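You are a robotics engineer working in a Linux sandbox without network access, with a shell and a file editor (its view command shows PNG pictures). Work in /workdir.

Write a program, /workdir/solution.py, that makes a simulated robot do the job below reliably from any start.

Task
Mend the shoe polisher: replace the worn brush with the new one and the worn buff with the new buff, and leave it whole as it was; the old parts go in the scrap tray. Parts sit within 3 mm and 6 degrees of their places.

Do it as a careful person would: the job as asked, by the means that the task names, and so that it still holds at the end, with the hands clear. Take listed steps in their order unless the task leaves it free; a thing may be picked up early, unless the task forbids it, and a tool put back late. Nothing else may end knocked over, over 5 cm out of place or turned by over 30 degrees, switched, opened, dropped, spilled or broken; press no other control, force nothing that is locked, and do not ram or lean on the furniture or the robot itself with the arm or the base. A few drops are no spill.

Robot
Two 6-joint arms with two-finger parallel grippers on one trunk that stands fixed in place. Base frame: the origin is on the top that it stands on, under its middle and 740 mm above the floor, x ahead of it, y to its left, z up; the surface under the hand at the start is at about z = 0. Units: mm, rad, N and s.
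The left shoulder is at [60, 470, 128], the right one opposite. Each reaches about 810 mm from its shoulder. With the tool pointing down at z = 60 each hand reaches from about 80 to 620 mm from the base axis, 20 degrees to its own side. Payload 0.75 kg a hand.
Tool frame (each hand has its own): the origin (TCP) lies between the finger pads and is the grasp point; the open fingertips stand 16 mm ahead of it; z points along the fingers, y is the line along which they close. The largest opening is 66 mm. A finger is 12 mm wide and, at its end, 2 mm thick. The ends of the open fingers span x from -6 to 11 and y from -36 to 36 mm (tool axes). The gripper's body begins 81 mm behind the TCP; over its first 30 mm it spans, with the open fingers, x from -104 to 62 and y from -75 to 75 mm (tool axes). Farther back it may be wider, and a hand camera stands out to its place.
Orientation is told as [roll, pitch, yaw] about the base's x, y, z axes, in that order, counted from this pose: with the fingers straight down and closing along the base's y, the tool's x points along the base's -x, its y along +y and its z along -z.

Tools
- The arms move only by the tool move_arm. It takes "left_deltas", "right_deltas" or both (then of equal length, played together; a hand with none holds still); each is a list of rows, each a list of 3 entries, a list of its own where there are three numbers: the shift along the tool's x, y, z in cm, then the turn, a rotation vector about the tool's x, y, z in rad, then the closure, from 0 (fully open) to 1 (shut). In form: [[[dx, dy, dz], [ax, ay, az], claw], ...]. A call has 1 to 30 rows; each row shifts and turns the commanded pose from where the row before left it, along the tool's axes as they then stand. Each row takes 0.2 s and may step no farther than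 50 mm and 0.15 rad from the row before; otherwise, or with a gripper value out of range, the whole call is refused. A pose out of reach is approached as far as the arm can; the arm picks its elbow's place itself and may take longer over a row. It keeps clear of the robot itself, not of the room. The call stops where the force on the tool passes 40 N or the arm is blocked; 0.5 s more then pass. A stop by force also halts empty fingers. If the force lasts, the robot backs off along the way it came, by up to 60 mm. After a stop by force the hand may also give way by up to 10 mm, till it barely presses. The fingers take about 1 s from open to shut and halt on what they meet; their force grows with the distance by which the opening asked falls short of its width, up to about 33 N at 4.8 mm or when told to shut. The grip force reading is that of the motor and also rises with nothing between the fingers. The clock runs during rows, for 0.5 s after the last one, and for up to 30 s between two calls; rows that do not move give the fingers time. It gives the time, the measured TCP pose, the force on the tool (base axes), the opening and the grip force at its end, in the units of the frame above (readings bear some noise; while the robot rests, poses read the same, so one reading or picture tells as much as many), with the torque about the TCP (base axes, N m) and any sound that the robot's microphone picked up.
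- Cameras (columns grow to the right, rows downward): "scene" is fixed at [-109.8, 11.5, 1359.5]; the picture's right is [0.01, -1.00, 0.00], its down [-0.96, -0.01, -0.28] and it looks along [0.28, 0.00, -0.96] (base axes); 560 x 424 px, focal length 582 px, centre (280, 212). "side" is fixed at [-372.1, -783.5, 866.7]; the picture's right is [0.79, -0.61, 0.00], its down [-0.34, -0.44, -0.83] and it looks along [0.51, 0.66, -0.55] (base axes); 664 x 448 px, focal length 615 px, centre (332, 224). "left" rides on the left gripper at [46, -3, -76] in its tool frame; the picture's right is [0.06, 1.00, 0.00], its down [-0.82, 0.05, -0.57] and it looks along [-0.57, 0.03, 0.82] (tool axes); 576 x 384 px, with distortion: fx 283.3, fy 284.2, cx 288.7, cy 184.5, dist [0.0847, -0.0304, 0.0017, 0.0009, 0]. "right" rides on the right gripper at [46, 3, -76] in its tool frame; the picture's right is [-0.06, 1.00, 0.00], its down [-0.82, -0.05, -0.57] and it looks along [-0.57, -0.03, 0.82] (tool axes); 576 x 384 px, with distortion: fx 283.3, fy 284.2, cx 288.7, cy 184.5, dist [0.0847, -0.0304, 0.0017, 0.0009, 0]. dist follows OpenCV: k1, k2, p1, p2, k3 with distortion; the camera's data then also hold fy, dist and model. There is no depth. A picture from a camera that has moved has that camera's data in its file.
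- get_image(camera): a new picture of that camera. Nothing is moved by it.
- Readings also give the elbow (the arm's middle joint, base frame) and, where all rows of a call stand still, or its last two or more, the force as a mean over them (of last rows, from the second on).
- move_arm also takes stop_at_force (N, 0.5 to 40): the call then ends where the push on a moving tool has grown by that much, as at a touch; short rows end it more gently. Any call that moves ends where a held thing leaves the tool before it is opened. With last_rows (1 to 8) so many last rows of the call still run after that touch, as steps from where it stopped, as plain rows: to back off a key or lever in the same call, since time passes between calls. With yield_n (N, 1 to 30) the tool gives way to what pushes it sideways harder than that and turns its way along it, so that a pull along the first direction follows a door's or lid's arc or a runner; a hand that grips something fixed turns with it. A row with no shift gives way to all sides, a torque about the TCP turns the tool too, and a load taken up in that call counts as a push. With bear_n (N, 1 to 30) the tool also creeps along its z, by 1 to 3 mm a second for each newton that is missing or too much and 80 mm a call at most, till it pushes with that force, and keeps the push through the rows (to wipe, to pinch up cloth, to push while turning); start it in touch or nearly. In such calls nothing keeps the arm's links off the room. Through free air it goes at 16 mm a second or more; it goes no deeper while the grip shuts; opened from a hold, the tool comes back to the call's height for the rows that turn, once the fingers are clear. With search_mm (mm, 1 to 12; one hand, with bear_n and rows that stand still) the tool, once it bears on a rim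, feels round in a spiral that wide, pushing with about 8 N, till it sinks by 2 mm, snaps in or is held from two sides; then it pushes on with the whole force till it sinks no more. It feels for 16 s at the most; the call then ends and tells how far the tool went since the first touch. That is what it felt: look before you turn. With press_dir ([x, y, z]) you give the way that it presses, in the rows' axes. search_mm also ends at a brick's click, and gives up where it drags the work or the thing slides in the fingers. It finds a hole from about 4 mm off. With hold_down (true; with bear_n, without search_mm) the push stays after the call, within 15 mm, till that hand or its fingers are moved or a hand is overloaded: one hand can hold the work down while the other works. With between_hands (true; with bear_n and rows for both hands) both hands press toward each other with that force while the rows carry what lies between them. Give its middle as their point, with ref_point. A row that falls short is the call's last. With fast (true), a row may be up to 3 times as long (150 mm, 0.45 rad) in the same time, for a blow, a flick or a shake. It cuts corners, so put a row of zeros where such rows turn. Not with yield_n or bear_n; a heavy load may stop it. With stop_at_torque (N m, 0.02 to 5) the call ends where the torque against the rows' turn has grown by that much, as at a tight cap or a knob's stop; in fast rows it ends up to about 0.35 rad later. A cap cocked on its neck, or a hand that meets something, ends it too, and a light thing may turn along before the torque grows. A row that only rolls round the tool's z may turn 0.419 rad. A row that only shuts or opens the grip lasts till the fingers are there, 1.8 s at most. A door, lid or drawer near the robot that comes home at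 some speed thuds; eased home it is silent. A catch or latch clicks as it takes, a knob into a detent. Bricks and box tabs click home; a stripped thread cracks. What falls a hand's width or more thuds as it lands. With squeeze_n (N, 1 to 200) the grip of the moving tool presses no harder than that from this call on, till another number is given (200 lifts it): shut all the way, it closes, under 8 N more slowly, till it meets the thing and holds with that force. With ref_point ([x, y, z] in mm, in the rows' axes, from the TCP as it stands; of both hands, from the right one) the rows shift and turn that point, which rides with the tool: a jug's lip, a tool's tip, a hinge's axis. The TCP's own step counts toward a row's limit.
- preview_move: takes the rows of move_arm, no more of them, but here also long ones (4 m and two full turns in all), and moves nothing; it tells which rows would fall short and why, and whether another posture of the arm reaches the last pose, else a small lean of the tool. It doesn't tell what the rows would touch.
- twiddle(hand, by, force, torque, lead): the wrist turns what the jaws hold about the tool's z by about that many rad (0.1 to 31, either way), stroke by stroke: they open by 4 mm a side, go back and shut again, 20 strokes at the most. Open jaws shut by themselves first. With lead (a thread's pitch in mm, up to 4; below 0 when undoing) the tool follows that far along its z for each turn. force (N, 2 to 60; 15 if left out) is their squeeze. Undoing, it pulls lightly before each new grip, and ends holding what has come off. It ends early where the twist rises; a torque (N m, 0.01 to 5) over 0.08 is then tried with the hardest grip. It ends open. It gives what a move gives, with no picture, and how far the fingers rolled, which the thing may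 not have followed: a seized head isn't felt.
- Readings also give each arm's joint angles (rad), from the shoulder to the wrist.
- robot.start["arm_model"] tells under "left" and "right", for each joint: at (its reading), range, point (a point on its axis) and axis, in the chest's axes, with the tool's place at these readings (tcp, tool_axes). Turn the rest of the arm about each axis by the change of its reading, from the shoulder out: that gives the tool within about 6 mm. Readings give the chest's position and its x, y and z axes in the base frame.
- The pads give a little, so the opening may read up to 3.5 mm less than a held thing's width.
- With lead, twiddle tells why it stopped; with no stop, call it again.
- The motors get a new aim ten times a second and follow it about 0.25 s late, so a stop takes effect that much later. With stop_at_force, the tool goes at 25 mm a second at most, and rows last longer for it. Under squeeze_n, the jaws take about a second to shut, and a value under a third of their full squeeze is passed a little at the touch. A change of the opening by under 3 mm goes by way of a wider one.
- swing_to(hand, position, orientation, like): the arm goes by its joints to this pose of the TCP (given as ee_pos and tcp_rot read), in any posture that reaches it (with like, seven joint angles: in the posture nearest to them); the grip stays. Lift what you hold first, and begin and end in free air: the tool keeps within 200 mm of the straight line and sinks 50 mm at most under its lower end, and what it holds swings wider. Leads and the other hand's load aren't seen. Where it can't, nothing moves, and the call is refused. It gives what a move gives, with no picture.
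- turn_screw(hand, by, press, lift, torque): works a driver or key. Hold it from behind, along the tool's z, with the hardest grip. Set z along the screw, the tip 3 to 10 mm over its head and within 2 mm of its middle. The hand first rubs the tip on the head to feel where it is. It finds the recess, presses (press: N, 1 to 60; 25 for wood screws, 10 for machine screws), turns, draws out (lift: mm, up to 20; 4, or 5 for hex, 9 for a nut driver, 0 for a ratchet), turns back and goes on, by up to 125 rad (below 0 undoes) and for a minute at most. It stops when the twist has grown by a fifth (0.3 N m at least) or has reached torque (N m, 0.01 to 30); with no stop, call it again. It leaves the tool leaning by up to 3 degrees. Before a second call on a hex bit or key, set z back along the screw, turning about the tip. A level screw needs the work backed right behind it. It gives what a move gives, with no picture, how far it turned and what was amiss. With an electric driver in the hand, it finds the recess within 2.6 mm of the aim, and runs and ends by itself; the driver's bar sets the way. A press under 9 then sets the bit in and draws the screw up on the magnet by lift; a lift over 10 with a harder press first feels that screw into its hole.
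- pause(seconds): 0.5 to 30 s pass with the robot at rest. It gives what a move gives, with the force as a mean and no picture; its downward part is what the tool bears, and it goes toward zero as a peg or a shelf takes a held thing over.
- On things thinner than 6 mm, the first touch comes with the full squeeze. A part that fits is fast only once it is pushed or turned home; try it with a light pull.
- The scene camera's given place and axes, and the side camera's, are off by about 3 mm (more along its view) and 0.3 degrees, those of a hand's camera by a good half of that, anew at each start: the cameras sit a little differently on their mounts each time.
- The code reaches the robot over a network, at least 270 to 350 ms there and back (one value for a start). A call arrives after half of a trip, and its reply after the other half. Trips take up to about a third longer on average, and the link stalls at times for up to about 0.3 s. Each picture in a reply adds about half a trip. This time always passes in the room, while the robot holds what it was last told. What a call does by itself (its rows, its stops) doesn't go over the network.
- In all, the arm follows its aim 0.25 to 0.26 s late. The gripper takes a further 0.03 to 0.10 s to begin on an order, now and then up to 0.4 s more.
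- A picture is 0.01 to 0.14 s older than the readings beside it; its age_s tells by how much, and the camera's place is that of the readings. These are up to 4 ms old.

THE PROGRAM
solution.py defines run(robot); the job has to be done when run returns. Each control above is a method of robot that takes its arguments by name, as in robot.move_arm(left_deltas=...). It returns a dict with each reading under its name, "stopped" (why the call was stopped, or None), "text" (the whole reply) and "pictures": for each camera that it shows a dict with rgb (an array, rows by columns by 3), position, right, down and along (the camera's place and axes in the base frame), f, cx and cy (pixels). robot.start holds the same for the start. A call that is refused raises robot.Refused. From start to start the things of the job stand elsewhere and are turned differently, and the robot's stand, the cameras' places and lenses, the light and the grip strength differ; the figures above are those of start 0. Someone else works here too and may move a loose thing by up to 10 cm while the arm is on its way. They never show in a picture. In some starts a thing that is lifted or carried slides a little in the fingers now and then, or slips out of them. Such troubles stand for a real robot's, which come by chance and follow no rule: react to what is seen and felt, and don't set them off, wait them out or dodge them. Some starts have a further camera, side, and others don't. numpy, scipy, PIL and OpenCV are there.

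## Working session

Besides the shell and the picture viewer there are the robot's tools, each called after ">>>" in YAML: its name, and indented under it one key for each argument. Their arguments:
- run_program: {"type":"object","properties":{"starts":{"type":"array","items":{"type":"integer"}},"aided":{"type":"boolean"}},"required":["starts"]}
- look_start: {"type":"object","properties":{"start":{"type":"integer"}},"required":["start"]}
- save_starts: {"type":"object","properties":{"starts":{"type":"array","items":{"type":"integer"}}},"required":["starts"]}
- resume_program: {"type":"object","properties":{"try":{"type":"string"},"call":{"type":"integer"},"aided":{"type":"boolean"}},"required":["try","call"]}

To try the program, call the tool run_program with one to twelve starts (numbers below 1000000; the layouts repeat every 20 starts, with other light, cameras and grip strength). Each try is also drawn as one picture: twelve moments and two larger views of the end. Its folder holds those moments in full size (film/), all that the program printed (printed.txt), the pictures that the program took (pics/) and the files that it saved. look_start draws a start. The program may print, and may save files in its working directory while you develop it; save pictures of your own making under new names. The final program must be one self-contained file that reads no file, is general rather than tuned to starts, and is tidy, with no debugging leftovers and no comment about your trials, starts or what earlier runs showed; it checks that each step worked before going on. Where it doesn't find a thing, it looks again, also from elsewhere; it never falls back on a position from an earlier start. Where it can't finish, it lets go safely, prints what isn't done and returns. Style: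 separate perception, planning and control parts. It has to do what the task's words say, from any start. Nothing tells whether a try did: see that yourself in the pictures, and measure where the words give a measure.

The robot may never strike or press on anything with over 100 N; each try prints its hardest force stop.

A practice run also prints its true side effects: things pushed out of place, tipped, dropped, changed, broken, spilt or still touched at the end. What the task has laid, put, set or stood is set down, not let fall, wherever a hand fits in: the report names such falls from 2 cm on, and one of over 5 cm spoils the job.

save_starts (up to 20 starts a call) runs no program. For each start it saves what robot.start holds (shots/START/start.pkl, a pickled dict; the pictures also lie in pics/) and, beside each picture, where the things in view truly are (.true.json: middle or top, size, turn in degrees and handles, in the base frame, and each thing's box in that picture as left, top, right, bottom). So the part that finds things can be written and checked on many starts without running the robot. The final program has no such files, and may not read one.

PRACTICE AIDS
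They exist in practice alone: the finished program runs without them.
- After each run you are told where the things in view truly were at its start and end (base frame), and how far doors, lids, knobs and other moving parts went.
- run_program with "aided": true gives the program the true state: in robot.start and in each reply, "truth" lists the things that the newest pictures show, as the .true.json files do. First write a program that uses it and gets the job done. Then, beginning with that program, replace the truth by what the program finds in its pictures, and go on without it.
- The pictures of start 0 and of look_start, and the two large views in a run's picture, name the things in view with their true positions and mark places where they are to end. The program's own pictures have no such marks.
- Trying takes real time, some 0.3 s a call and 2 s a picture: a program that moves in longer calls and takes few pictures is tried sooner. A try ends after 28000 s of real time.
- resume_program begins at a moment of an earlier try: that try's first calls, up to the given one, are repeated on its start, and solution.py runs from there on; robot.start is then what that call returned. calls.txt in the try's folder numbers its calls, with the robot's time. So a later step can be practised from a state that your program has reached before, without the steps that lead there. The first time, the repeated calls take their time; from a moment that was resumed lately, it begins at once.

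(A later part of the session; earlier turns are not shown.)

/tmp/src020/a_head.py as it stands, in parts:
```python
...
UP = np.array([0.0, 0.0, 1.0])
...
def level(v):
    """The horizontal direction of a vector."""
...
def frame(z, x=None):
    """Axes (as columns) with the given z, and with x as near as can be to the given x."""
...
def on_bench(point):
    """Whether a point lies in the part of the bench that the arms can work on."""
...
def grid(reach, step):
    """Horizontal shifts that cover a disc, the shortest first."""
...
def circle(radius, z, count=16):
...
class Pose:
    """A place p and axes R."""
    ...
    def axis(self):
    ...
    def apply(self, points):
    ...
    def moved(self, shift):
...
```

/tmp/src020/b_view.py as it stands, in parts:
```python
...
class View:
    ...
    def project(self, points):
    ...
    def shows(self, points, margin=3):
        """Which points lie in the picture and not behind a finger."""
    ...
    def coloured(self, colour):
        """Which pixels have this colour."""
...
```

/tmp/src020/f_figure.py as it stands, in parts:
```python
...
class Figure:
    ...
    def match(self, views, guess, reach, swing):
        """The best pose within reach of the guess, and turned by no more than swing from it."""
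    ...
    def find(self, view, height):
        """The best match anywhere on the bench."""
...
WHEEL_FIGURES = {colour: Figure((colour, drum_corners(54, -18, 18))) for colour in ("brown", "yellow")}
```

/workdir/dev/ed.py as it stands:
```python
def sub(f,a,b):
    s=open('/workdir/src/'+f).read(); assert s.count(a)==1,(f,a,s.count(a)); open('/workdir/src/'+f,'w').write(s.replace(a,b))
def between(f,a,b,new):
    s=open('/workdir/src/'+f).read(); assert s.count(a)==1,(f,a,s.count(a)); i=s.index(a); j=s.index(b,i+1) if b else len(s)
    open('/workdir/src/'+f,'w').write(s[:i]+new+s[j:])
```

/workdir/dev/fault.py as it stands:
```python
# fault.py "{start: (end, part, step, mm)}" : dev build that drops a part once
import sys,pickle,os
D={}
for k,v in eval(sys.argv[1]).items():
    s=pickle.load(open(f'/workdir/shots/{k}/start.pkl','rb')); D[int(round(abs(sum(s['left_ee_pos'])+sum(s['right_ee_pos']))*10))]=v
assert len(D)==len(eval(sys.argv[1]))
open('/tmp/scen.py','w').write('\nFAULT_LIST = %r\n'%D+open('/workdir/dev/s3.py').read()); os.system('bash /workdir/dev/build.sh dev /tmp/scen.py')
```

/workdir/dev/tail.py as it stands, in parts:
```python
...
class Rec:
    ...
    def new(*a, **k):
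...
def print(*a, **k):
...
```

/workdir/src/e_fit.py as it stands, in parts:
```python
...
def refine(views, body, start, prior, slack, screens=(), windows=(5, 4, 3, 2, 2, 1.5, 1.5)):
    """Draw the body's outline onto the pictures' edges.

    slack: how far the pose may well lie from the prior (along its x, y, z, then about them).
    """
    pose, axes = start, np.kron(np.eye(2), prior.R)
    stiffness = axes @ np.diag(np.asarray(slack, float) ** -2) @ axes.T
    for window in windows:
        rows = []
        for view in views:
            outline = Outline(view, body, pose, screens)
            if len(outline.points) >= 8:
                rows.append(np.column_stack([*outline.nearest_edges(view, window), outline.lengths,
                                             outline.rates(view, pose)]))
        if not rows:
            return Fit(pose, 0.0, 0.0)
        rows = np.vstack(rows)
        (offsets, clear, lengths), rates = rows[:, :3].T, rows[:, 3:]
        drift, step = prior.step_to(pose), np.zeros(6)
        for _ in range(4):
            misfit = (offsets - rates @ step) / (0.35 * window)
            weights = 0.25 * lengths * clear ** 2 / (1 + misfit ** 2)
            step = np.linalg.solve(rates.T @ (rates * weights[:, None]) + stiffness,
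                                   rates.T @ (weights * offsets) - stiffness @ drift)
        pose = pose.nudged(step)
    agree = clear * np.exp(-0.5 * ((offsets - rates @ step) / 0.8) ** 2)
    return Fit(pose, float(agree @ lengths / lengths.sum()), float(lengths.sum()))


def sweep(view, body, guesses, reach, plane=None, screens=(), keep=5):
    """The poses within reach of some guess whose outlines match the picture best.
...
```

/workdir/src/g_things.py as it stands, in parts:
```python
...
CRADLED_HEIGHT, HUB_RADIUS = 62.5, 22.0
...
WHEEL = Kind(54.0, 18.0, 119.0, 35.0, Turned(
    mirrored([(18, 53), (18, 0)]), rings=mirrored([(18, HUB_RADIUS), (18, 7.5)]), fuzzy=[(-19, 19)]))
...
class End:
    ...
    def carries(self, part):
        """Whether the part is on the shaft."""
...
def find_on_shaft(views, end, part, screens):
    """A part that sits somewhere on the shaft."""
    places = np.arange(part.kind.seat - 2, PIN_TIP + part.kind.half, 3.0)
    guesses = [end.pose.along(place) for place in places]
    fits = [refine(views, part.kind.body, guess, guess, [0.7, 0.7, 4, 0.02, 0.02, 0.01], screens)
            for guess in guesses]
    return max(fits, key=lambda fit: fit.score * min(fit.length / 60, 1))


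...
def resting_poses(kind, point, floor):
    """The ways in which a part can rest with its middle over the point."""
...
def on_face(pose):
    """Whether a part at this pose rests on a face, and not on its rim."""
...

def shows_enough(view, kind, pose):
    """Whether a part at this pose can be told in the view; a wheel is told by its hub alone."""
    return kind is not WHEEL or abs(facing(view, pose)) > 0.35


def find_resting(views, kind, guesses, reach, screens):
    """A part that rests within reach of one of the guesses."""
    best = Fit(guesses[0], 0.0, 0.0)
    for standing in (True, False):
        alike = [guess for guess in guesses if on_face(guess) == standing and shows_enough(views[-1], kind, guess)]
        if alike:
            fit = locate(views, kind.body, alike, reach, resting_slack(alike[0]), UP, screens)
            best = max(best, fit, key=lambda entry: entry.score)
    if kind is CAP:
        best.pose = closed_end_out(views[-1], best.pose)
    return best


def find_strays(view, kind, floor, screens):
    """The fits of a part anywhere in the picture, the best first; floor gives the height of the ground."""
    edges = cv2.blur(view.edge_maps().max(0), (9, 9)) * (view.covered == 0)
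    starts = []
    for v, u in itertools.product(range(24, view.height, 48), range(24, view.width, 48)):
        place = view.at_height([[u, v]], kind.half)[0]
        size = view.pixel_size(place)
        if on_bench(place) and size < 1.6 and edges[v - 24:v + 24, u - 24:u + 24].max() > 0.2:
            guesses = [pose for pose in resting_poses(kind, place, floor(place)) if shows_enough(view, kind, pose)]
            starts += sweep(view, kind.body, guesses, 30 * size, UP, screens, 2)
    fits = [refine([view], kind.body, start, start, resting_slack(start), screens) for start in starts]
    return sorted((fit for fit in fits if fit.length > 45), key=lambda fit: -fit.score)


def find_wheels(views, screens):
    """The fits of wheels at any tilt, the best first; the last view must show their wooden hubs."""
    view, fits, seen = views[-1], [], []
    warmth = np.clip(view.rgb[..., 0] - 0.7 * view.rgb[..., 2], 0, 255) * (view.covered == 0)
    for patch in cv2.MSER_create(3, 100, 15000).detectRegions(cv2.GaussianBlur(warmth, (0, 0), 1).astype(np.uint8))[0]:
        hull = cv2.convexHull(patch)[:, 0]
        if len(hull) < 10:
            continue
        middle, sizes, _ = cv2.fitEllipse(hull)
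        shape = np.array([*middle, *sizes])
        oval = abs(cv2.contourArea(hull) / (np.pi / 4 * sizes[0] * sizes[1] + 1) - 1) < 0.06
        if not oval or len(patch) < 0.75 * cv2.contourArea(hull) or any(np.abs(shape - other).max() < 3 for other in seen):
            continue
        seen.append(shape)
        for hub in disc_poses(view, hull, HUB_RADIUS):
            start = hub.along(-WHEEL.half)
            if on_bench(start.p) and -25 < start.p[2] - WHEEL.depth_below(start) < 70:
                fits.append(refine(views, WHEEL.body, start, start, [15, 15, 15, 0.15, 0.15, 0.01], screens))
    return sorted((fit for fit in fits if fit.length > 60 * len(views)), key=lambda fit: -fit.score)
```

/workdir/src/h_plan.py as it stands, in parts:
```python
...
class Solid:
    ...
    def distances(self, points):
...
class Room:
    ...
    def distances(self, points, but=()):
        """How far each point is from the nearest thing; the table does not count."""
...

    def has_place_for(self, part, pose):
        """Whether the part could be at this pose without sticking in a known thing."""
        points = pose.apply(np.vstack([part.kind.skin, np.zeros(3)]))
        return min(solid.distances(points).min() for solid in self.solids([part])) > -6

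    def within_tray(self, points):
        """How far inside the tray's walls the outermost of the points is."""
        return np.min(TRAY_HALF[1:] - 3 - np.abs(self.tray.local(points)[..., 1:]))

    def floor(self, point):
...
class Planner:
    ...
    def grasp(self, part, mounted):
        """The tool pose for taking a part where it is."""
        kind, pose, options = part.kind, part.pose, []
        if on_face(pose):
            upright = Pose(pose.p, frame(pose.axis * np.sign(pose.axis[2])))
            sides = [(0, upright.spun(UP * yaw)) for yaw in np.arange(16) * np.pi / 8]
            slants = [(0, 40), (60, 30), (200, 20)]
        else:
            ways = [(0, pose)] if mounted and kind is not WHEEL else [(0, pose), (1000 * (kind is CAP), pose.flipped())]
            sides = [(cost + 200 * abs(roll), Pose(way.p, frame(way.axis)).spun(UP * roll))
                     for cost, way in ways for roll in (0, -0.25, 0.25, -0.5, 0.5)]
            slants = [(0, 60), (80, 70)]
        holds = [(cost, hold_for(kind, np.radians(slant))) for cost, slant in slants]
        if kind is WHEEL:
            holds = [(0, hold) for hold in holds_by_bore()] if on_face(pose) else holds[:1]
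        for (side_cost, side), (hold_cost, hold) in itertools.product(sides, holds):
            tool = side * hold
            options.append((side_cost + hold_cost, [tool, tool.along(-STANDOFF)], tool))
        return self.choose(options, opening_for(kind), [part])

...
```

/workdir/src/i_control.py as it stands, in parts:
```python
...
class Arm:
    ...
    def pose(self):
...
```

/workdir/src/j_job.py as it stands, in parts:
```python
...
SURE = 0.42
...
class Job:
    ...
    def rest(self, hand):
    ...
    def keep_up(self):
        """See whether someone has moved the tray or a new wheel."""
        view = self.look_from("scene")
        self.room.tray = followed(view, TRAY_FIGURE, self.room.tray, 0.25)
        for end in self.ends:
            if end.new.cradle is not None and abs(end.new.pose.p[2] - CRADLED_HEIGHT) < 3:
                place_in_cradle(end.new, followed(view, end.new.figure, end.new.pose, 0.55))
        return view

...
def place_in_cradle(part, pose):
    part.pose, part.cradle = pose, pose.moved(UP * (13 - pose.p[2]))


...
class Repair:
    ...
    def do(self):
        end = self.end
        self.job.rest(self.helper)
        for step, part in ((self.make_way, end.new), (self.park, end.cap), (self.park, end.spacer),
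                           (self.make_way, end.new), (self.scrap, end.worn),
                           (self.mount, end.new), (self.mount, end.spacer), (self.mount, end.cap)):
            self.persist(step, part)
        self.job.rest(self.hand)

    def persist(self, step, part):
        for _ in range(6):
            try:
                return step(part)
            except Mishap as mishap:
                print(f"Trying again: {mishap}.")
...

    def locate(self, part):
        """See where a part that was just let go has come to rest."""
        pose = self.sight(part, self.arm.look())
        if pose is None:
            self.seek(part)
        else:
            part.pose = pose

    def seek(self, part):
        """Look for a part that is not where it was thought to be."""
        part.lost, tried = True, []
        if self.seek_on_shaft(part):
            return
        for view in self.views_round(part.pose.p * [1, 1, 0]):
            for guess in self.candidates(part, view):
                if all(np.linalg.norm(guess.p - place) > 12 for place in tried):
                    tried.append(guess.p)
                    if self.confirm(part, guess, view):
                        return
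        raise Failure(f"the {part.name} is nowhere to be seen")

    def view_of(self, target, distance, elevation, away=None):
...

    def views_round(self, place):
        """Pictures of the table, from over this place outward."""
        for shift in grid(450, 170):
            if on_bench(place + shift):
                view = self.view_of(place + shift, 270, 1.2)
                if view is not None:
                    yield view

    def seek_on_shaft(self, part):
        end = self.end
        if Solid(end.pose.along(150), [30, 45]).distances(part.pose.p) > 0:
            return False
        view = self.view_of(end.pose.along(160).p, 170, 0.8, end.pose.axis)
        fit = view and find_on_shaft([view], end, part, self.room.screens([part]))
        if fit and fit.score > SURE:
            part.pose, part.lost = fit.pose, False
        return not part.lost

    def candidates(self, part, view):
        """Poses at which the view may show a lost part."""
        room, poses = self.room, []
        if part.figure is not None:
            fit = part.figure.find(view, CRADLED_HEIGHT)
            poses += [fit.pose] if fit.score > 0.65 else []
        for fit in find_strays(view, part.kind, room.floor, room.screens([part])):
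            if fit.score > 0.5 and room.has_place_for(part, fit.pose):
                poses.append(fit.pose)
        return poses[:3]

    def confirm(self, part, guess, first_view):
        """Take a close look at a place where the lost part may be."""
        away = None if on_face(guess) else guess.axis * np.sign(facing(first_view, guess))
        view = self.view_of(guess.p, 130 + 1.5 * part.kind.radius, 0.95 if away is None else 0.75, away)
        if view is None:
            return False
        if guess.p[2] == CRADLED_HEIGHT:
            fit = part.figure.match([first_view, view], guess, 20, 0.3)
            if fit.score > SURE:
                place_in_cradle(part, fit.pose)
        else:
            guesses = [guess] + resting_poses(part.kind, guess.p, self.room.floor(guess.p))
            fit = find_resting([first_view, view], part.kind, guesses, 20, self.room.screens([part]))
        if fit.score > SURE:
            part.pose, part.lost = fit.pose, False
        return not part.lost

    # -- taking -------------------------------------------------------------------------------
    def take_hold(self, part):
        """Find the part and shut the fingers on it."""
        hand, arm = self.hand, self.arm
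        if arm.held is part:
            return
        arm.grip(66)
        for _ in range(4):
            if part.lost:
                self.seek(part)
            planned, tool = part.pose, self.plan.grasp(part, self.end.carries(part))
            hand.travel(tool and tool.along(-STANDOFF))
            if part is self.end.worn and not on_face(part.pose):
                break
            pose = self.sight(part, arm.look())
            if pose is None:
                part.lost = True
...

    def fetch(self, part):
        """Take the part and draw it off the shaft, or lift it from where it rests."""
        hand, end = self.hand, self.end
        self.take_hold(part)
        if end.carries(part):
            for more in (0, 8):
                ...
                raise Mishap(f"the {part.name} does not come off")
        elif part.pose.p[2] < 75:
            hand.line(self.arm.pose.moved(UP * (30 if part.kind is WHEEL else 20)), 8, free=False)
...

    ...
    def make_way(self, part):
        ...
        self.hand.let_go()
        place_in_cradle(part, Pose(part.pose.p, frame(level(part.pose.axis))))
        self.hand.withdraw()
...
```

```bash
cd /workdir && cat > /tmp/e.py <<'EOF'
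exec(open('/workdir/dev/ed.py').read())
sub('e_fit.py', '''float(agree @ lengths / lengths.sum()), float(lengths.sum()))''', '''float(agree @ lengths / max(lengths.sum(), 70 * len(views))), float(lengths.sum()))''')
sub('g_things.py', '''key=lambda fit: fit.score * min(fit.length / 60, 1))''', '''key=lambda fit: fit.score)''')
between('g_things.py', 'def shows_enough', 'def find_resting(views', '')
sub('g_things.py', ''' and shows_enough(views[-1], kind, guess)]''', ']')
sub('g_things.py', '''            guesses = [pose for pose in resting_poses(kind, place, floor(place)) if shows_enough(view, kind, pose)]
            starts += sweep(view, kind.body, guesses, 30 * size, UP, screens, 2)
''', '''            starts += sweep(view, kind.body, resting_poses(kind, place, floor(place)), 30 * size, UP, screens, 2)
''')
sub('g_things.py', '''    return sorted((fit for fit in fits if fit.length > 45), key=lambda fit: -fit.score)''', '''    return sorted(fits, key=lambda fit: -fit.score)''')
sub('g_things.py', '''The fits of a part anywhere in the picture''', '''The fits of a cap or spacer anywhere in the picture''')
sub('g_things.py', '''    return sorted((fit for fit in fits if fit.length > 60 * len(views)), key=lambda fit: -fit.score)
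''', '''    return sorted(fits, key=lambda fit: -fit.score)


def figure_of(view, wheel):
    """The figure of the new wheel whose colour this wheel has, or None if it is a worn one."""
    face = wheel.apply(np.vstack([circle(radius, WHEEL.half, 24) for radius in (30, 37, 44)]))
    pixels = view.project(face[view.shows(face)]).round().astype(int)
    for colour, figure in WHEEL_FIGURES.items():
        if view.coloured(colour)[pixels[:, 1], pixels[:, 0]].sum() > 0.4 * len(pixels):
            return figure
    return None
''')
between('h_plan.py', '    def has_place_for', '    def within_tray', '')
sub('h_plan.py', '''for cost, way in ways for roll in (0, -0.25, 0.25, -0.5, 0.5)]
            slants''', '''for cost, way in ways for roll in (0, -0.25, 0.25, -0.5, 0.5, -0.85, 0.85)]
            slants''')
between('j_job.py', '''        part.lost, tried = True, []''', '''        for view in self.views_round''', '''        part.lost, tried = True, []
        if self.seek_on_shaft(part) or (part.kind is WHEEL and self.confirm(part, part.pose, [])):
            return
''')
sub('j_job.py', 'if self.confirm(part, guess, view):', 'if self.confirm(part, guess, [view]):')
between('j_job.py', '''    def candidates(self, part, view):''', '''    # -- taking''', '''    def strays(self, part, views):
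        """The poses, away from all known things, at which the views show something like the part."""
        view, screens = views[-1], self.room.screens([part])
        if part.kind is WHEEL:
            fits = [fit for fit in find_wheels(views, screens) if figure_of(view, fit.pose) is part.figure]
        else:
            fits = find_strays(view, part.kind, self.room.floor, screens)
        return [fit.pose for fit in fits if fit.score > 0.5
                and self.room.distances(fit.pose.apply([0 * UP, part.kind.half * UP]), [part]).min() > 5]

    def candidates(self, part, view):
        """Poses at which the view may show a lost part."""
        poses = self.strays(part, [view])[:3]
        if part.figure is not None:
            fit = part.figure.find(view, CRADLED_HEIGHT)
            poses += [fit.pose] if fit.score > 0.65 else []
        return poses

    def confirm(self, part, guess, earlier):
        """Take a close look at a place where the lost part may be."""
        elevation, away = (0.95, None) if on_face(guess) else (0.75, guess.axis)
        view = self.view_of(guess.p, 130 + 1.5 * part.kind.radius, elevation, away)
        if view is None:
            return False
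        views = [*earlier, view]
        if part.kind is not WHEEL:
            guesses = [guess] + resting_poses(part.kind, guess.p, self.room.floor(guess.p))
            fit = find_resting(views, part.kind, guesses, 20, self.room.screens([part]))
            poses = [fit.pose] if fit.score > SURE else []
        elif guess.p[2] == CRADLED_HEIGHT:
            fit = part.figure.match(views, guess, 20, 0.3)
            poses = [fit.pose] if fit.score > SURE else []
        else:
            second = view if earlier else self.view_of(guess.p, 260, elevation + 0.35, away)
            poses = self.strays(part, views if earlier or second is None else [second, view])
        if poses:
            part.pose, part.lost = poses[0], False
            if is_cradled(part):
                place_in_cradle(part, part.pose)
        return not part.lost

''')
sub('j_job.py', '''            if end.new.cradle is not None and abs(end.new.pose.p[2] - CRADLED_HEIGHT) < 3:
''', '''            if is_cradled(end.new):
''')
sub('j_job.py', '''    part.pose, part.cradle = pose, pose.moved(UP * (13 - pose.p[2]))
''', '''    part.pose = Pose(pose.p * [1, 1, 0] + UP * CRADLED_HEIGHT, frame(level(pose.axis)))
    part.cradle = part.pose.moved(UP * (13 - CRADLED_HEIGHT))


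def is_cradled(part):
    return part.cradle is not None and abs(part.pose.p[2] - CRADLED_HEIGHT) < 4 and abs(part.pose.axis[2]) < 0.2
''')
sub('j_job.py', '''        place_in_cradle(part, Pose(part.pose.p, frame(level(part.pose.axis))))''', '''        place_in_cradle(part, part.pose)''')
sub('j_job.py', '''            if part.lost:
                self.seek(part)
''', '''            if part.lost or (self.is_faint(part) and not self.end.carries(part)):
                self.seek(part)
''')
sub('j_job.py', '''            if part is self.end.worn and not on_face(part.pose):
                break
''', '''            if self.is_faint(part):
                break
''')
sub('j_job.py', '''    def locate(self, part):''', '''    def is_faint(self, part):
        """Whether the part is a worn wheel on its rim, which shows nothing sharp to the hand that takes it."""
        return part is self.end.worn and not on_face(part.pose)

    def locate(self, part):''')
sub('j_job.py', '''        hand, end = self.hand, self.end
        self.take_hold(part)
''', '''        hand, end, held = self.hand, self.end, self.arm.held is part
        self.take_hold(part)
''')
sub('j_job.py', '''        elif part.pose.p[2] < 75:''', '''        elif not held:''')
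EOF
python3 /tmp/e.py; sed -i "s/^_trace(Repair, 'confirm'.*/&\n_trace(_G, 'find_wheels', after=lambda r, views, *a: say('    strays(w) #%d' % views[-1].call, *[_f(f) for f in r[:4]]))/" dev/tail.py; sed -n '/def confirm/,/# -- taking/p' src/j_job.py
```

```text
    def confirm(self, part, guess, earlier):
        """Take a close look at a place where the lost part may be."""
        elevation, away = (0.95, None) if on_face(guess) else (0.75, guess.axis)
        view = self.view_of(guess.p, 130 + 1.5 * part.kind.radius, elevation, away)
        if view is None:
            return False
        views = [*earlier, view]
        if part.kind is not WHEEL:
            guesses = [guess] + resting_poses(part.kind, guess.p, self.room.floor(guess.p))
            fit = find_resting(views, part.kind, guesses, 20, self.room.screens([part]))
            poses = [fit.pose] if fit.score > SURE else []
        elif guess.p[2] == CRADLED_HEIGHT:
            fit = part.figure.match(views, guess, 20, 0.3)
            poses = [fit.pose] if fit.score > SURE else []
        else:
            second = view if earlier else self.view_of(guess.p, 260, elevation + 0.35, away)
            poses = self.strays(part, views if earlier or second is None else [second, view])
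        if poses:
            part.pose, part.lost = poses[0], False
            if is_cradled(part):
                place_in_cradle(part, part.pose)
        return not part.lost

    # -- taking -------------------------------------------------------------------------------
```

```bash
cd /workdir && cat > /tmp/e.py <<'EOF'
exec(open('/workdir/dev/ed.py').read())
sub('j_job.py', '''        if self.seek_on_shaft(part) or (part.kind is WHEEL and self.confirm(part, part.pose, [])):
            return
        for view in self.views_round(part.pose.p * [1, 1, 0]):
''', '''        if self.seek_on_shaft(part):
            return
        for view in filter(None, self.views_round(part)):
''')
sub('j_job.py', 'if self.confirm(part, guess, [view]):', 'if self.confirm(part, guess, view):')
between('j_job.py', '''    def views_round(self, place):''', '''    def seek_on_shaft''', '''    def views_round(self, part):
        """Pictures of the table, from where the part was last outward."""
        place = part.pose.p * [1, 1, 0]
        if part.kind is WHEEL and not on_face(part.pose):
            yield self.view_of(place + UP * WHEEL.radius, 290, 0.95, part.pose.axis)
        for shift in grid(450, 170):
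            if on_bench(place + shift):
                yield self.view_of(place + shift, 270, 1.2)

''')
sub('j_job.py', 'def confirm(self, part, guess, earlier):', 'def confirm(self, part, guess, first_view):')
sub('j_job.py', '''(0.95, None) if on_face(guess) else (0.75, guess.axis)''', '''(0.95, None) if on_face(guess) else (0.7, guess.axis)''')
sub('j_job.py', '''        views = [*earlier, view]
''', '''        views = [first_view, view]
''')
sub('j_job.py', '''            second = view if earlier else self.view_of(guess.p, 260, elevation + 0.35, away)
            poses = self.strays(part, views if earlier or second is None else [second, view])
''', '''            poses = self.strays(part, views)
''')
sub('j_job.py', '''            self.persist(step, part)
        self.job.rest(self.hand)
''', '''            try:
                self.persist(step, part)
            except Failure as trouble:
                if part is not end.worn or end.carries(part) or self.arm.held is part:
                    raise
                print(f"Not done: laying the {part.name} in the tray, because {trouble}.")
        self.job.rest(self.hand)
''')
EOF
python3 /tmp/e.py; python3 dev/mock.py 0 | tail -2
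python3 dev/fault.py "{0:(0,'worn','scrap',25), 2:(1,'worn','scrap',25), 3:(0,'worn','scrap',40), 4:(1,'worn','scrap',260), 9:(0,'new','mount',200), 6:(1,'worn','scrap',330), 8:(0,'worn','scrap',110), 12:(1,'new','mount',70)}"
```

```text
layout 0 [235.  25.] [array([403., 326.]), array([ 274., -289.])] survey [9, 9]
   175 calls 1282 rows 21s cap@92,226 a[6 0] q[-0.7  1.1 -0.7] | spa@205,309 a[-3 -6] q[0.8 1.1 0.8] | bru@404,106 a[ 0 -7] q[0.9 0.9 0. ] | cap@119,-180 a[6 3] q[-1.1  0.8 -1. ] | spa@41,-254 a[6 0] q[-0.6  1.2 -0.6] | buf@404,-56 a[0 7] q[0.9 0.8 0.2]
2169 solution.py
```

>>> run_program:
  starts: [0,2,3,4,6,8,9,12]
  aided: true

```text
start 0: the program ran to its end; ended at 398 s after 169 calls; force stops 0; side effects: worn wheel left was dropped, not set down; picture: runs/024_start0/film.png
truly, at the start (base frame, mm): new brush middle [403.0, 326.0, 63.0], turned 5.0 degrees; shaft spacer middle [235.0, 170.0, 95.0], turned 90.0 degrees; new buff middle [274.0, -289.0, 63.0], turned 31.0 degrees; shaft spacer middle [235.0, -120.0, 95.0], turned -90.0 degrees; end cap middle [235.0, 190.0, 95.0], turned 90.0 degrees; end cap middle [235.0, -140.0, 95.0], turned 90.0 degrees; worn brush middle [235.0, 144.0, 95.0], turned 90.0 degrees; worn buff middle [235.0, -94.0, 95.0], turned -90.0 degrees; scrap tray top [405.0, 25.0, 4.0], turned -90.0 degrees; scrap tray middle [405.0, 25.0, 15.0], turned -90.0 degrees; wheel cradle middle [403.0, 326.0, 13.0], turned -85.0 degrees; wheel cradle middle [274.0, -289.0, 13.0], turned -59.0 degrees; leaflet middle [584.0, 25.0, 133.0], turned -90.0 degrees; shoe nozzle middle [301.0, 535.0, 43.0], turned -90.0 degrees; short air tube middle [410.0, 535.0, 45.0], turned -90.0 degrees
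truly, at the end (base frame, mm): new brush middle [403.0, 326.0, 63.0], turned 5.0 degrees; shaft spacer middle [202.0, 305.0, 7.0], turned 61.0 degrees; new buff middle [274.0, -289.0, 63.0], turned 31.0 degrees; shaft spacer middle [235.0, -120.0, 95.0], turned -90.0 degrees; end cap middle [118.0, 238.0, 12.0], turned -180.0 degrees; end cap middle [235.0, -140.0, 95.0], turned 90.0 degrees; worn brush middle [241.0, 333.0, 27.0], turned -20.0 degrees; worn buff middle [235.0, -94.0, 95.0], turned -90.0 degrees; scrap tray top [405.0, 25.0, 4.0], turned -90.0 degrees; shoe nozzle middle [301.0, 535.0, 43.0], turned -90.0 degrees; short air tube middle [410.0, 535.0, 45.0], turned -90.0 degrees; shoe nozzle middle [301.0, 615.0, 43.0], turned -90.0 degrees; long air tube middle [410.0, 615.0, 70.0], turned -90.0 degrees; timer knob middle [195.0, 535.0, 9.0], turned -90.0 degrees; wheel cradle middle [274.0, -289.0, 13.0], turned -59.0 degrees; wheel cradle middle [403.0, 326.0, 13.0], turned -85.0 degrees
Trying again: the worn brush slipped out of the fingers.
Trying again: something lies under the worn brush.
Trying again: the worn brush lay flat and had to be stood up.
Trying again: something lies under the worn brush.
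Trying again: the worn brush slipped out of the fingers.
Trying again: something lies under the worn brush.
FAILED the worn brush could not be handled
The left hand is not yet clear: something lies under the worn brush.

start 2: the program ran to its end; ended at 423 s after 192 calls; force stops 0; side effects: none; picture: runs/024_start2/film.png
truly, at the start (base frame, mm): new brush middle [349.0, 215.0, 63.0], turned -23.0 degrees; shaft spacer middle [235.0, 120.0, 95.0], turned 90.0 degrees; new buff middle [355.0, -244.0, 63.0], turned -13.0 degrees; shaft spacer middle [235.0, -170.0, 95.0], turned -90.0 degrees; end cap middle [235.0, 140.0, 95.0], turned 90.0 degrees; end cap middle [235.0, -190.0, 95.0], turned 90.0 degrees; worn brush middle [235.0, 94.0, 95.0], turned 90.0 degrees; worn buff middle [235.0, -144.0, 95.0], turned -90.0 degrees; scrap tray top [405.0, -25.0, 4.0], turned -90.0 degrees; wheel cradle middle [349.0, 215.0, 13.0], turned -113.0 degrees; scrap tray middle [405.0, -25.0, 15.0], turned -90.0 degrees; wheel cradle middle [355.0, -244.0, 13.0], turned -103.0 degrees; leaflet middle [586.0, -39.0, 133.0], turned -90.0 degrees; shoe nozzle middle [301.0, 485.0, 43.0], turned -90.0 degrees
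truly, at the end (base frame, mm): new brush middle [349.0, 215.0, 63.0], turned -23.0 degrees; shaft spacer middle [235.0, 120.0, 95.0], turned 90.0 degrees; new buff middle [235.0, -144.0, 95.0], turned 0.0 degrees; shaft spacer middle [235.0, -170.0, 95.0], turned -180.0 degrees; end cap middle [235.0, 140.0, 95.0], turned 90.0 degrees; end cap middle [235.0, -190.0, 95.0], turned 0.0 degrees; worn brush middle [235.0, 94.0, 95.0], turned 90.0 degrees; worn buff middle [405.0, 39.0, 22.0], turned 136.0 degrees; scrap tray top [405.0, -25.0, 4.0], turned -90.0 degrees; shoe nozzle middle [301.0, 485.0, 43.0], turned -90.0 degrees; shoe nozzle middle [301.0, 565.0, 43.0], turned -90.0 degrees; short air tube middle [410.0, 485.0, 45.0], turned -90.0 degrees; long air tube middle [410.0, 565.0, 70.0], turned -90.0 degrees; timer knob middle [195.0, 485.0, 9.0], turned -90.0 degrees; scent cartridge middle [195.0, 565.0, 20.0], turned -90.0 degrees; wheel cradle middle [355.0, -244.0, 13.0], turned -103.0 degrees
Trying again: the worn buff slipped out of the fingers.
DONE

start 3: the program ran to its end; ended at 404 s after 183 calls; force stops 0; side effects: none; picture: runs/024_start3/film.png
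truly, at the start (base frame, mm): new brush middle [225.0, 252.0, 63.0], turned 40.0 degrees; shaft spacer middle [235.0, 70.0, 95.0], turned 90.0 degrees; new buff middle [315.0, -390.0, 63.0], turned 37.0 degrees; shaft spacer middle [235.0, -220.0, 95.0], turned -90.0 degrees; end cap middle [235.0, 90.0, 95.0], turned 90.0 degrees; end cap middle [235.0, -240.0, 95.0], turned 90.0 degrees; worn brush middle [235.0, 44.0, 95.0], turned 90.0 degrees; worn buff middle [235.0, -194.0, 95.0], turned -90.0 degrees; scrap tray top [405.0, -75.0, 4.0], turned -90.0 degrees; scrap tray middle [405.0, -75.0, 15.0], turned -90.0 degrees; wheel cradle middle [225.0, 252.0, 13.0], turned -50.0 degrees; wheel cradle middle [315.0, -390.0, 13.0], turned -53.0 degrees; leaflet middle [592.0, -72.0, 133.0], turned -91.0 degrees
truly, at the end (base frame, mm): new brush middle [235.0, 44.0, 95.0], turned -180.0 degrees; shaft spacer middle [235.0, 69.0, 95.0], turned 0.0 degrees; new buff middle [315.0, -390.0, 63.0], turned 37.0 degrees; shaft spacer middle [235.0, -220.0, 95.0], turned -90.0 degrees; end cap middle [235.0, 90.0, 95.0], turned 180.0 degrees; end cap middle [235.0, -240.0, 95.0], turned 90.0 degrees; worn brush middle [402.0, -10.0, 22.0], turned 43.0 degrees; worn buff middle [235.0, -194.0, 95.0], turned -90.0 degrees; scrap tray top [405.0, -75.0, 4.0], turned -90.0 degrees; shoe nozzle middle [301.0, 435.0, 43.0], turned -90.0 degrees; shoe nozzle middle [301.0, 515.0, 43.0], turned -90.0 degrees; short air tube middle [410.0, 435.0, 45.0], turned -90.0 degrees; wheel cradle middle [315.0, -390.0, 13.0], turned -53.0 degrees; scent cartridge middle [195.0, 515.0, 20.0], turned -90.0 degrees; timer knob middle [195.0, 435.0, 9.0], turned -90.0 degrees; wheel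 cradle middle [225.0, 252.0, 13.0], turned -50.0 degrees
Trying again: the worn brush slipped out of the fingers.
DONE

start 4: the program ran to its end; ended at 423 s after 184 calls; force stops 0; side effects: none; picture: runs/024_start4/film.png
truly, at the start (base frame, mm): new brush middle [397.0, 231.0, 63.0], turned 32.0 degrees; shaft spacer middle [235.0, 170.0, 95.0], turned 90.0 degrees; new buff middle [287.0, -319.0, 63.0], turned 7.0 degrees; shaft spacer middle [235.0, -120.0, 95.0], turned -90.0 degrees; end cap middle [235.0, 190.0, 95.0], turned 90.0 degrees; end cap middle [235.0, -140.0, 95.0], turned 90.0 degrees; worn brush middle [235.0, 144.0, 95.0], turned 90.0 degrees; worn buff middle [235.0, -94.0, 95.0], turned -90.0 degrees; scrap tray top [378.0, -55.0, 4.0], turned -99.0 degrees; scrap tray middle [378.0, -55.0, 15.0], turned -99.0 degrees; wheel cradle middle [397.0, 231.0, 13.0], turned -58.0 degrees; wheel cradle middle [287.0, -319.0, 13.0], turned -83.0 degrees; leaflet middle [586.0, 27.0, 133.0], turned -90.0 degrees
truly, at the end (base frame, mm): new brush middle [397.0, 231.0, 63.0], turned 32.0 degrees; shaft spacer middle [235.0, 170.0, 95.0], turned 90.0 degrees; new buff middle [235.0, -94.0, 95.0], turned 0.0 degrees; shaft spacer middle [235.0, -120.0, 95.0], turned 0.0 degrees; end cap middle [235.0, 190.0, 95.0], turned 90.0 degrees; end cap middle [235.0, -140.0, 95.0], turned 0.0 degrees; worn brush middle [235.0, 144.0, 95.0], turned 90.0 degrees; worn buff middle [366.0, -133.0, 22.0], turned -68.0 degrees; scrap tray top [378.0, -55.0, 4.0], turned -99.0 degrees; shoe nozzle middle [301.0, 535.0, 43.0], turned -90.0 degrees; short air tube middle [410.0, 535.0, 45.0], turned -90.0 degrees; wheel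 cradle middle [287.0, -319.0, 13.0], turned -83.0 degrees; shoe nozzle middle [301.0, 615.0, 43.0], turned -90.0 degrees; long air tube middle [410.0, 615.0, 70.0], turned -90.0 degrees; timer knob middle [195.0, 535.0, 9.0], turned -90.0 degrees; scent cartridge middle [195.0, 615.0, 20.0], turned -90.0 degrees
Trying again: the worn buff slipped out of the fingers.
DONE

start 6: the program ran to its end; ended at 609 s after 271 calls; force stops 0; side effects: none; picture: runs/024_start6/film.png
truly, at the start (base frame, mm): new brush middle [360.0, 342.0, 63.0], turned 1.0 degrees; shaft spacer middle [285.0, 120.0, 95.0], turned 90.0 degrees; new buff middle [425.0, -354.0, 63.0], turned 29.0 degrees; shaft spacer middle [285.0, -170.0, 95.0], turned -90.0 degrees; end cap middle [285.0, 140.0, 95.0], turned 90.0 degrees; end cap middle [285.0, -190.0, 95.0], turned 90.0 degrees; worn brush middle [285.0, 94.0, 95.0], turned 90.0 degrees; worn buff middle [285.0, -144.0, 95.0], turned -90.0 degrees; scrap tray top [439.0, -125.0, 4.0], turned -86.0 degrees; scrap tray middle [439.0, -125.0, 15.0], turned -86.0 degrees; wheel cradle middle [360.0, 342.0, 13.0], turned -89.0 degrees; wheel cradle middle [425.0, -354.0, 13.0], turned -61.0 degrees; leaflet middle [637.0, -37.0, 133.0], turned -91.0 degrees
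truly, at the end (base frame, mm): new brush middle [360.0, 342.0, 63.0], turned 1.0 degrees; shaft spacer middle [285.0, 120.0, 95.0], turned 90.0 degrees; new buff middle [285.0, -144.0, 95.0], turned -180.0 degrees; shaft spacer middle [46.0, -225.0, 7.0], turned 123.0 degrees; end cap middle [285.0, 140.0, 95.0], turned 90.0 degrees; end cap middle [151.0, -228.0, 12.0], turned 149.0 degrees; worn brush middle [285.0, 94.0, 95.0], turned 90.0 degrees; worn buff middle [222.0, -391.0, 56.0], turned 31.0 degrees; scrap tray top [442.0, -123.0, 4.0], turned -87.0 degrees; shoe nozzle middle [351.0, 485.0, 43.0], turned -90.0 degrees; shoe nozzle middle [351.0, 565.0, 43.0], turned -90.0 degrees; timer knob middle [245.0, 485.0, 9.0], turned -90.0 degrees; short air tube middle [460.0, 485.0, 45.0], turned -90.0 degrees; long air tube middle [460.0, 565.0, 70.0], turned -90.0 degrees; scent cartridge middle [245.0, 565.0, 20.0], turned -90.0 degrees; wheel cradle middle [360.0, 342.0, 13.0], turned -89.0 degrees
Trying again: the worn buff slipped out of the fingers.
Trying again: the worn buff slipped out of the fingers.
Trying again: the fingers did not get hold of the worn buff.
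Trying again: there is no free route.
Trying again: something lies under the worn buff.
Trying again: the worn buff lay flat and had to be stood up.
Not done: laying the worn buff in the tray, because the worn buff could not be handled.
Trying again: the buff spacer is badly held.
Trying again: the buff spacer is badly held.
Trying again: the buff spacer is badly held.
Trying again: the buff spacer is badly held.
Trying again: the buff spacer is badly held.
Trying again: the buff spacer is badly held.
FAILED the buff spacer could not be handled

start 8: the program ran to its end; ended at 525 s after 224 calls; force stops 0; side effects: worn wheel left was dropped, not set down; picture: runs/024_start8/film.png
truly, at the start (base frame, mm): new brush middle [280.0, 312.0, 63.0], turned 39.0 degrees; shaft spacer middle [235.0, 170.0, 95.0], turned 90.0 degrees; new buff middle [401.0, -284.0, 63.0], turned -27.0 degrees; shaft spacer middle [235.0, -120.0, 95.0], turned -90.0 degrees; end cap middle [235.0, 190.0, 95.0], turned 90.0 degrees; end cap middle [235.0, -140.0, 95.0], turned 90.0 degrees; worn brush middle [235.0, 144.0, 95.0], turned 90.0 degrees; worn buff middle [235.0, -94.0, 95.0], turned -90.0 degrees; scrap tray top [405.0, 25.0, 4.0], turned -90.0 degrees; wheel cradle middle [280.0, 312.0, 13.0], turned -51.0 degrees; scrap tray middle [405.0, 25.0, 15.0], turned -90.0 degrees; leaflet middle [588.0, 30.0, 133.0], turned -91.0 degrees; wheel cradle middle [401.0, -284.0, 13.0], turned -117.0 degrees; shoe nozzle middle [301.0, 535.0, 43.0], turned -90.0 degrees
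truly, at the end (base frame, mm): new brush middle [235.0, 144.0, 95.0], turned 180.0 degrees; shaft spacer middle [50.0, 47.0, 7.0], turned 157.0 degrees; new buff middle [401.0, -284.0, 63.0], turned -27.0 degrees; shaft spacer middle [235.0, -120.0, 95.0], turned -90.0 degrees; end cap middle [0.0, 159.0, 12.0], turned 168.0 degrees; end cap middle [235.0, -140.0, 95.0], turned 90.0 degrees; worn brush middle [33.0, 199.0, 31.0], turned -57.0 degrees; worn buff middle [235.0, -94.0, 95.0], turned -90.0 degrees; scrap tray top [405.0, 25.0, 4.0], turned -90.0 degrees; shoe nozzle middle [301.0, 535.0, 43.0], turned -90.0 degrees; short air tube middle [410.0, 535.0, 45.0], turned -90.0 degrees; shoe nozzle middle [301.0, 615.0, 43.0], turned -90.0 degrees; long air tube middle [410.0, 615.0, 70.0], turned -90.0 degrees; wheel cradle middle [279.0, 313.0, 13.0], turned -51.0 degrees; timer knob middle [195.0, 535.0, 9.0], turned -90.0 degrees; scent cartridge middle [195.0, 615.0, 20.0], turned -90.0 degrees
Trying again: the worn brush slipped out of the fingers.
Trying again: the fingers did not get hold of the worn brush.
Trying again: the fingers did not get hold of the worn brush.
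Trying again: the worn brush lay flat and had to be stood up.
Not done: laying the worn brush in the tray, because the worn brush is nowhere to be seen.
Trying again: the arm was held up on its way.
Trying again: the arm was held up on its way.
Trying again: the arm was held up on its way.
Trying again: no pose was found that the arm can take.
Trying again: no pose was found that the arm can take.
Trying again: no pose was found that the arm can take.
FAILED the brush spacer could not be handled

start 9: the program ran to its end; ended at 391 s after 179 calls; force stops 0; side effects: none; picture: runs/024_start9/film.png
truly, at the start (base frame, mm): new brush middle [384.0, 216.0, 63.0], turned -26.0 degrees; shaft spacer middle [285.0, 20.0, 95.0], turned 90.0 degrees; new buff middle [480.0, -425.0, 63.0], turned -22.0 degrees; shaft spacer middle [285.0, -270.0, 95.0], turned -90.0 degrees; end cap middle [285.0, 40.0, 95.0], turned 90.0 degrees; end cap middle [285.0, -290.0, 95.0], turned 90.0 degrees; worn brush middle [285.0, -6.0, 95.0], turned 90.0 degrees; worn buff middle [285.0, -244.0, 95.0], turned -90.0 degrees; scrap tray top [455.0, -125.0, 4.0], turned -90.0 degrees; shoe nozzle middle [351.0, 465.0, 43.0], turned -90.0 degrees; shoe nozzle middle [351.0, 385.0, 43.0], turned -90.0 degrees; long air tube middle [460.0, 465.0, 70.0], turned -90.0 degrees; scent cartridge middle [245.0, 465.0, 20.0], turned -90.0 degrees; timer knob middle [245.0, 385.0, 9.0], turned -90.0 degrees; short air tube middle [460.0, 385.0, 45.0], turned -90.0 degrees; shoe dryer base middle [350.0, 695.0, 38.0], turned -90.0 degrees
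truly, at the end (base frame, mm): new brush middle [308.0, 175.0, 32.0], turned 94.0 degrees; shaft spacer middle [73.0, 182.0, 7.0], turned 1.0 degrees; new buff middle [480.0, -425.0, 63.0], turned -22.0 degrees; shaft spacer middle [285.0, -270.0, 95.0], turned -90.0 degrees; end cap middle [153.0, 80.0, 12.0], turned 31.0 degrees; end cap middle [285.0, -290.0, 95.0], turned 90.0 degrees; worn brush middle [458.0, -50.0, 22.0], turned 74.0 degrees; worn buff middle [285.0, -244.0, 95.0], turned -90.0 degrees; scrap tray top [455.0, -125.0, 4.0], turned -90.0 degrees; shoe nozzle middle [351.0, 465.0, 43.0], turned -90.0 degrees; shoe nozzle middle [351.0, 385.0, 43.0], turned -90.0 degrees; scent cartridge middle [245.0, 465.0, 20.0], turned -90.0 degrees; long air tube middle [460.0, 465.0, 70.0], turned -90.0 degrees; timer knob middle [245.0, 385.0, 9.0], turned -90.0 degrees; short air tube middle [460.0, 385.0, 45.0], turned -90.0 degrees; wheel cradle middle [480.0, -425.0, 13.0], turned -112.0 degrees
Trying again: the new brush slipped out of the fingers.
FAILED the new brush is nowhere to be seen

start 12: the program ran to its end; ended at 422 s after 184 calls; force stops 0; side effects: none; picture: runs/024_start12/film.png
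truly, at the start (base frame, mm): new brush middle [468.0, 196.0, 63.0], turned -25.0 degrees; shaft spacer middle [285.0, 20.0, 95.0], turned 90.0 degrees; new buff middle [332.0, -442.0, 63.0], turned 25.0 degrees; shaft spacer middle [285.0, -270.0, 95.0], turned -90.0 degrees; end cap middle [285.0, 40.0, 95.0], turned 90.0 degrees; end cap middle [285.0, -290.0, 95.0], turned 90.0 degrees; worn brush middle [285.0, -6.0, 95.0], turned 90.0 degrees; worn buff middle [285.0, -244.0, 95.0], turned -90.0 degrees; scrap tray top [455.0, -125.0, 4.0], turned -90.0 degrees; long air tube middle [460.0, 465.0, 70.0], turned -90.0 degrees; shoe nozzle middle [351.0, 465.0, 43.0], turned -90.0 degrees; shoe nozzle middle [351.0, 385.0, 43.0], turned -90.0 degrees; short air tube middle [460.0, 385.0, 45.0], turned -90.0 degrees; timer knob middle [245.0, 385.0, 9.0], turned -90.0 degrees; wheel cradle middle [332.0, -442.0, 13.0], turned -65.0 degrees; shoe dryer base middle [350.0, 695.0, 38.0], turned -90.0 degrees
truly, at the end (base frame, mm): new brush middle [468.0, 196.0, 63.0], turned -25.0 degrees; shaft spacer middle [285.0, 20.0, 95.0], turned 90.0 degrees; new buff middle [285.0, -244.0, 95.0], turned 0.0 degrees; shaft spacer middle [285.0, -269.0, 95.0], turned 180.0 degrees; end cap middle [285.0, 40.0, 95.0], turned 90.0 degrees; end cap middle [285.0, -290.0, 95.0], turned 0.0 degrees; worn brush middle [285.0, -6.0, 95.0], turned 90.0 degrees; worn buff middle [453.0, -191.0, 22.0], turned 89.0 degrees; scrap tray top [455.0, -125.0, 4.0], turned -90.0 degrees; shoe nozzle middle [351.0, 465.0, 43.0], turned -90.0 degrees; shoe nozzle middle [351.0, 385.0, 43.0], turned -90.0 degrees; long air tube middle [460.0, 465.0, 70.0], turned -90.0 degrees;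 wheel cradle middle [332.0, -442.0, 13.0], turned -65.0 degrees; timer knob middle [245.0, 385.0, 9.0], turned -90.0 degrees; short air tube middle [460.0, 385.0, 45.0], turned -90.0 degrees; wheel cradle middle [468.0, 196.0, 13.0], turned -115.0 degrees
Trying again: the new buff slipped out of the fingers.
DONE
```

```bash
cd /workdir; ls; wc -l src/*; python3 dev/brief.py 24 0 6 8 9 2>&1 | head -150
```

```text
__pycache__
dev
pics
runs
shots
solution.py
src
start0
v
  247 src/a_head.py
  143 src/b_view.py
  123 src/d_survey.py
  217 src/e_fit.py
   66 src/f_figure.py
  216 src/g_things.py
  397 src/h_plan.py
  185 src/i_control.py
  462 src/j_job.py
 2056 total
```

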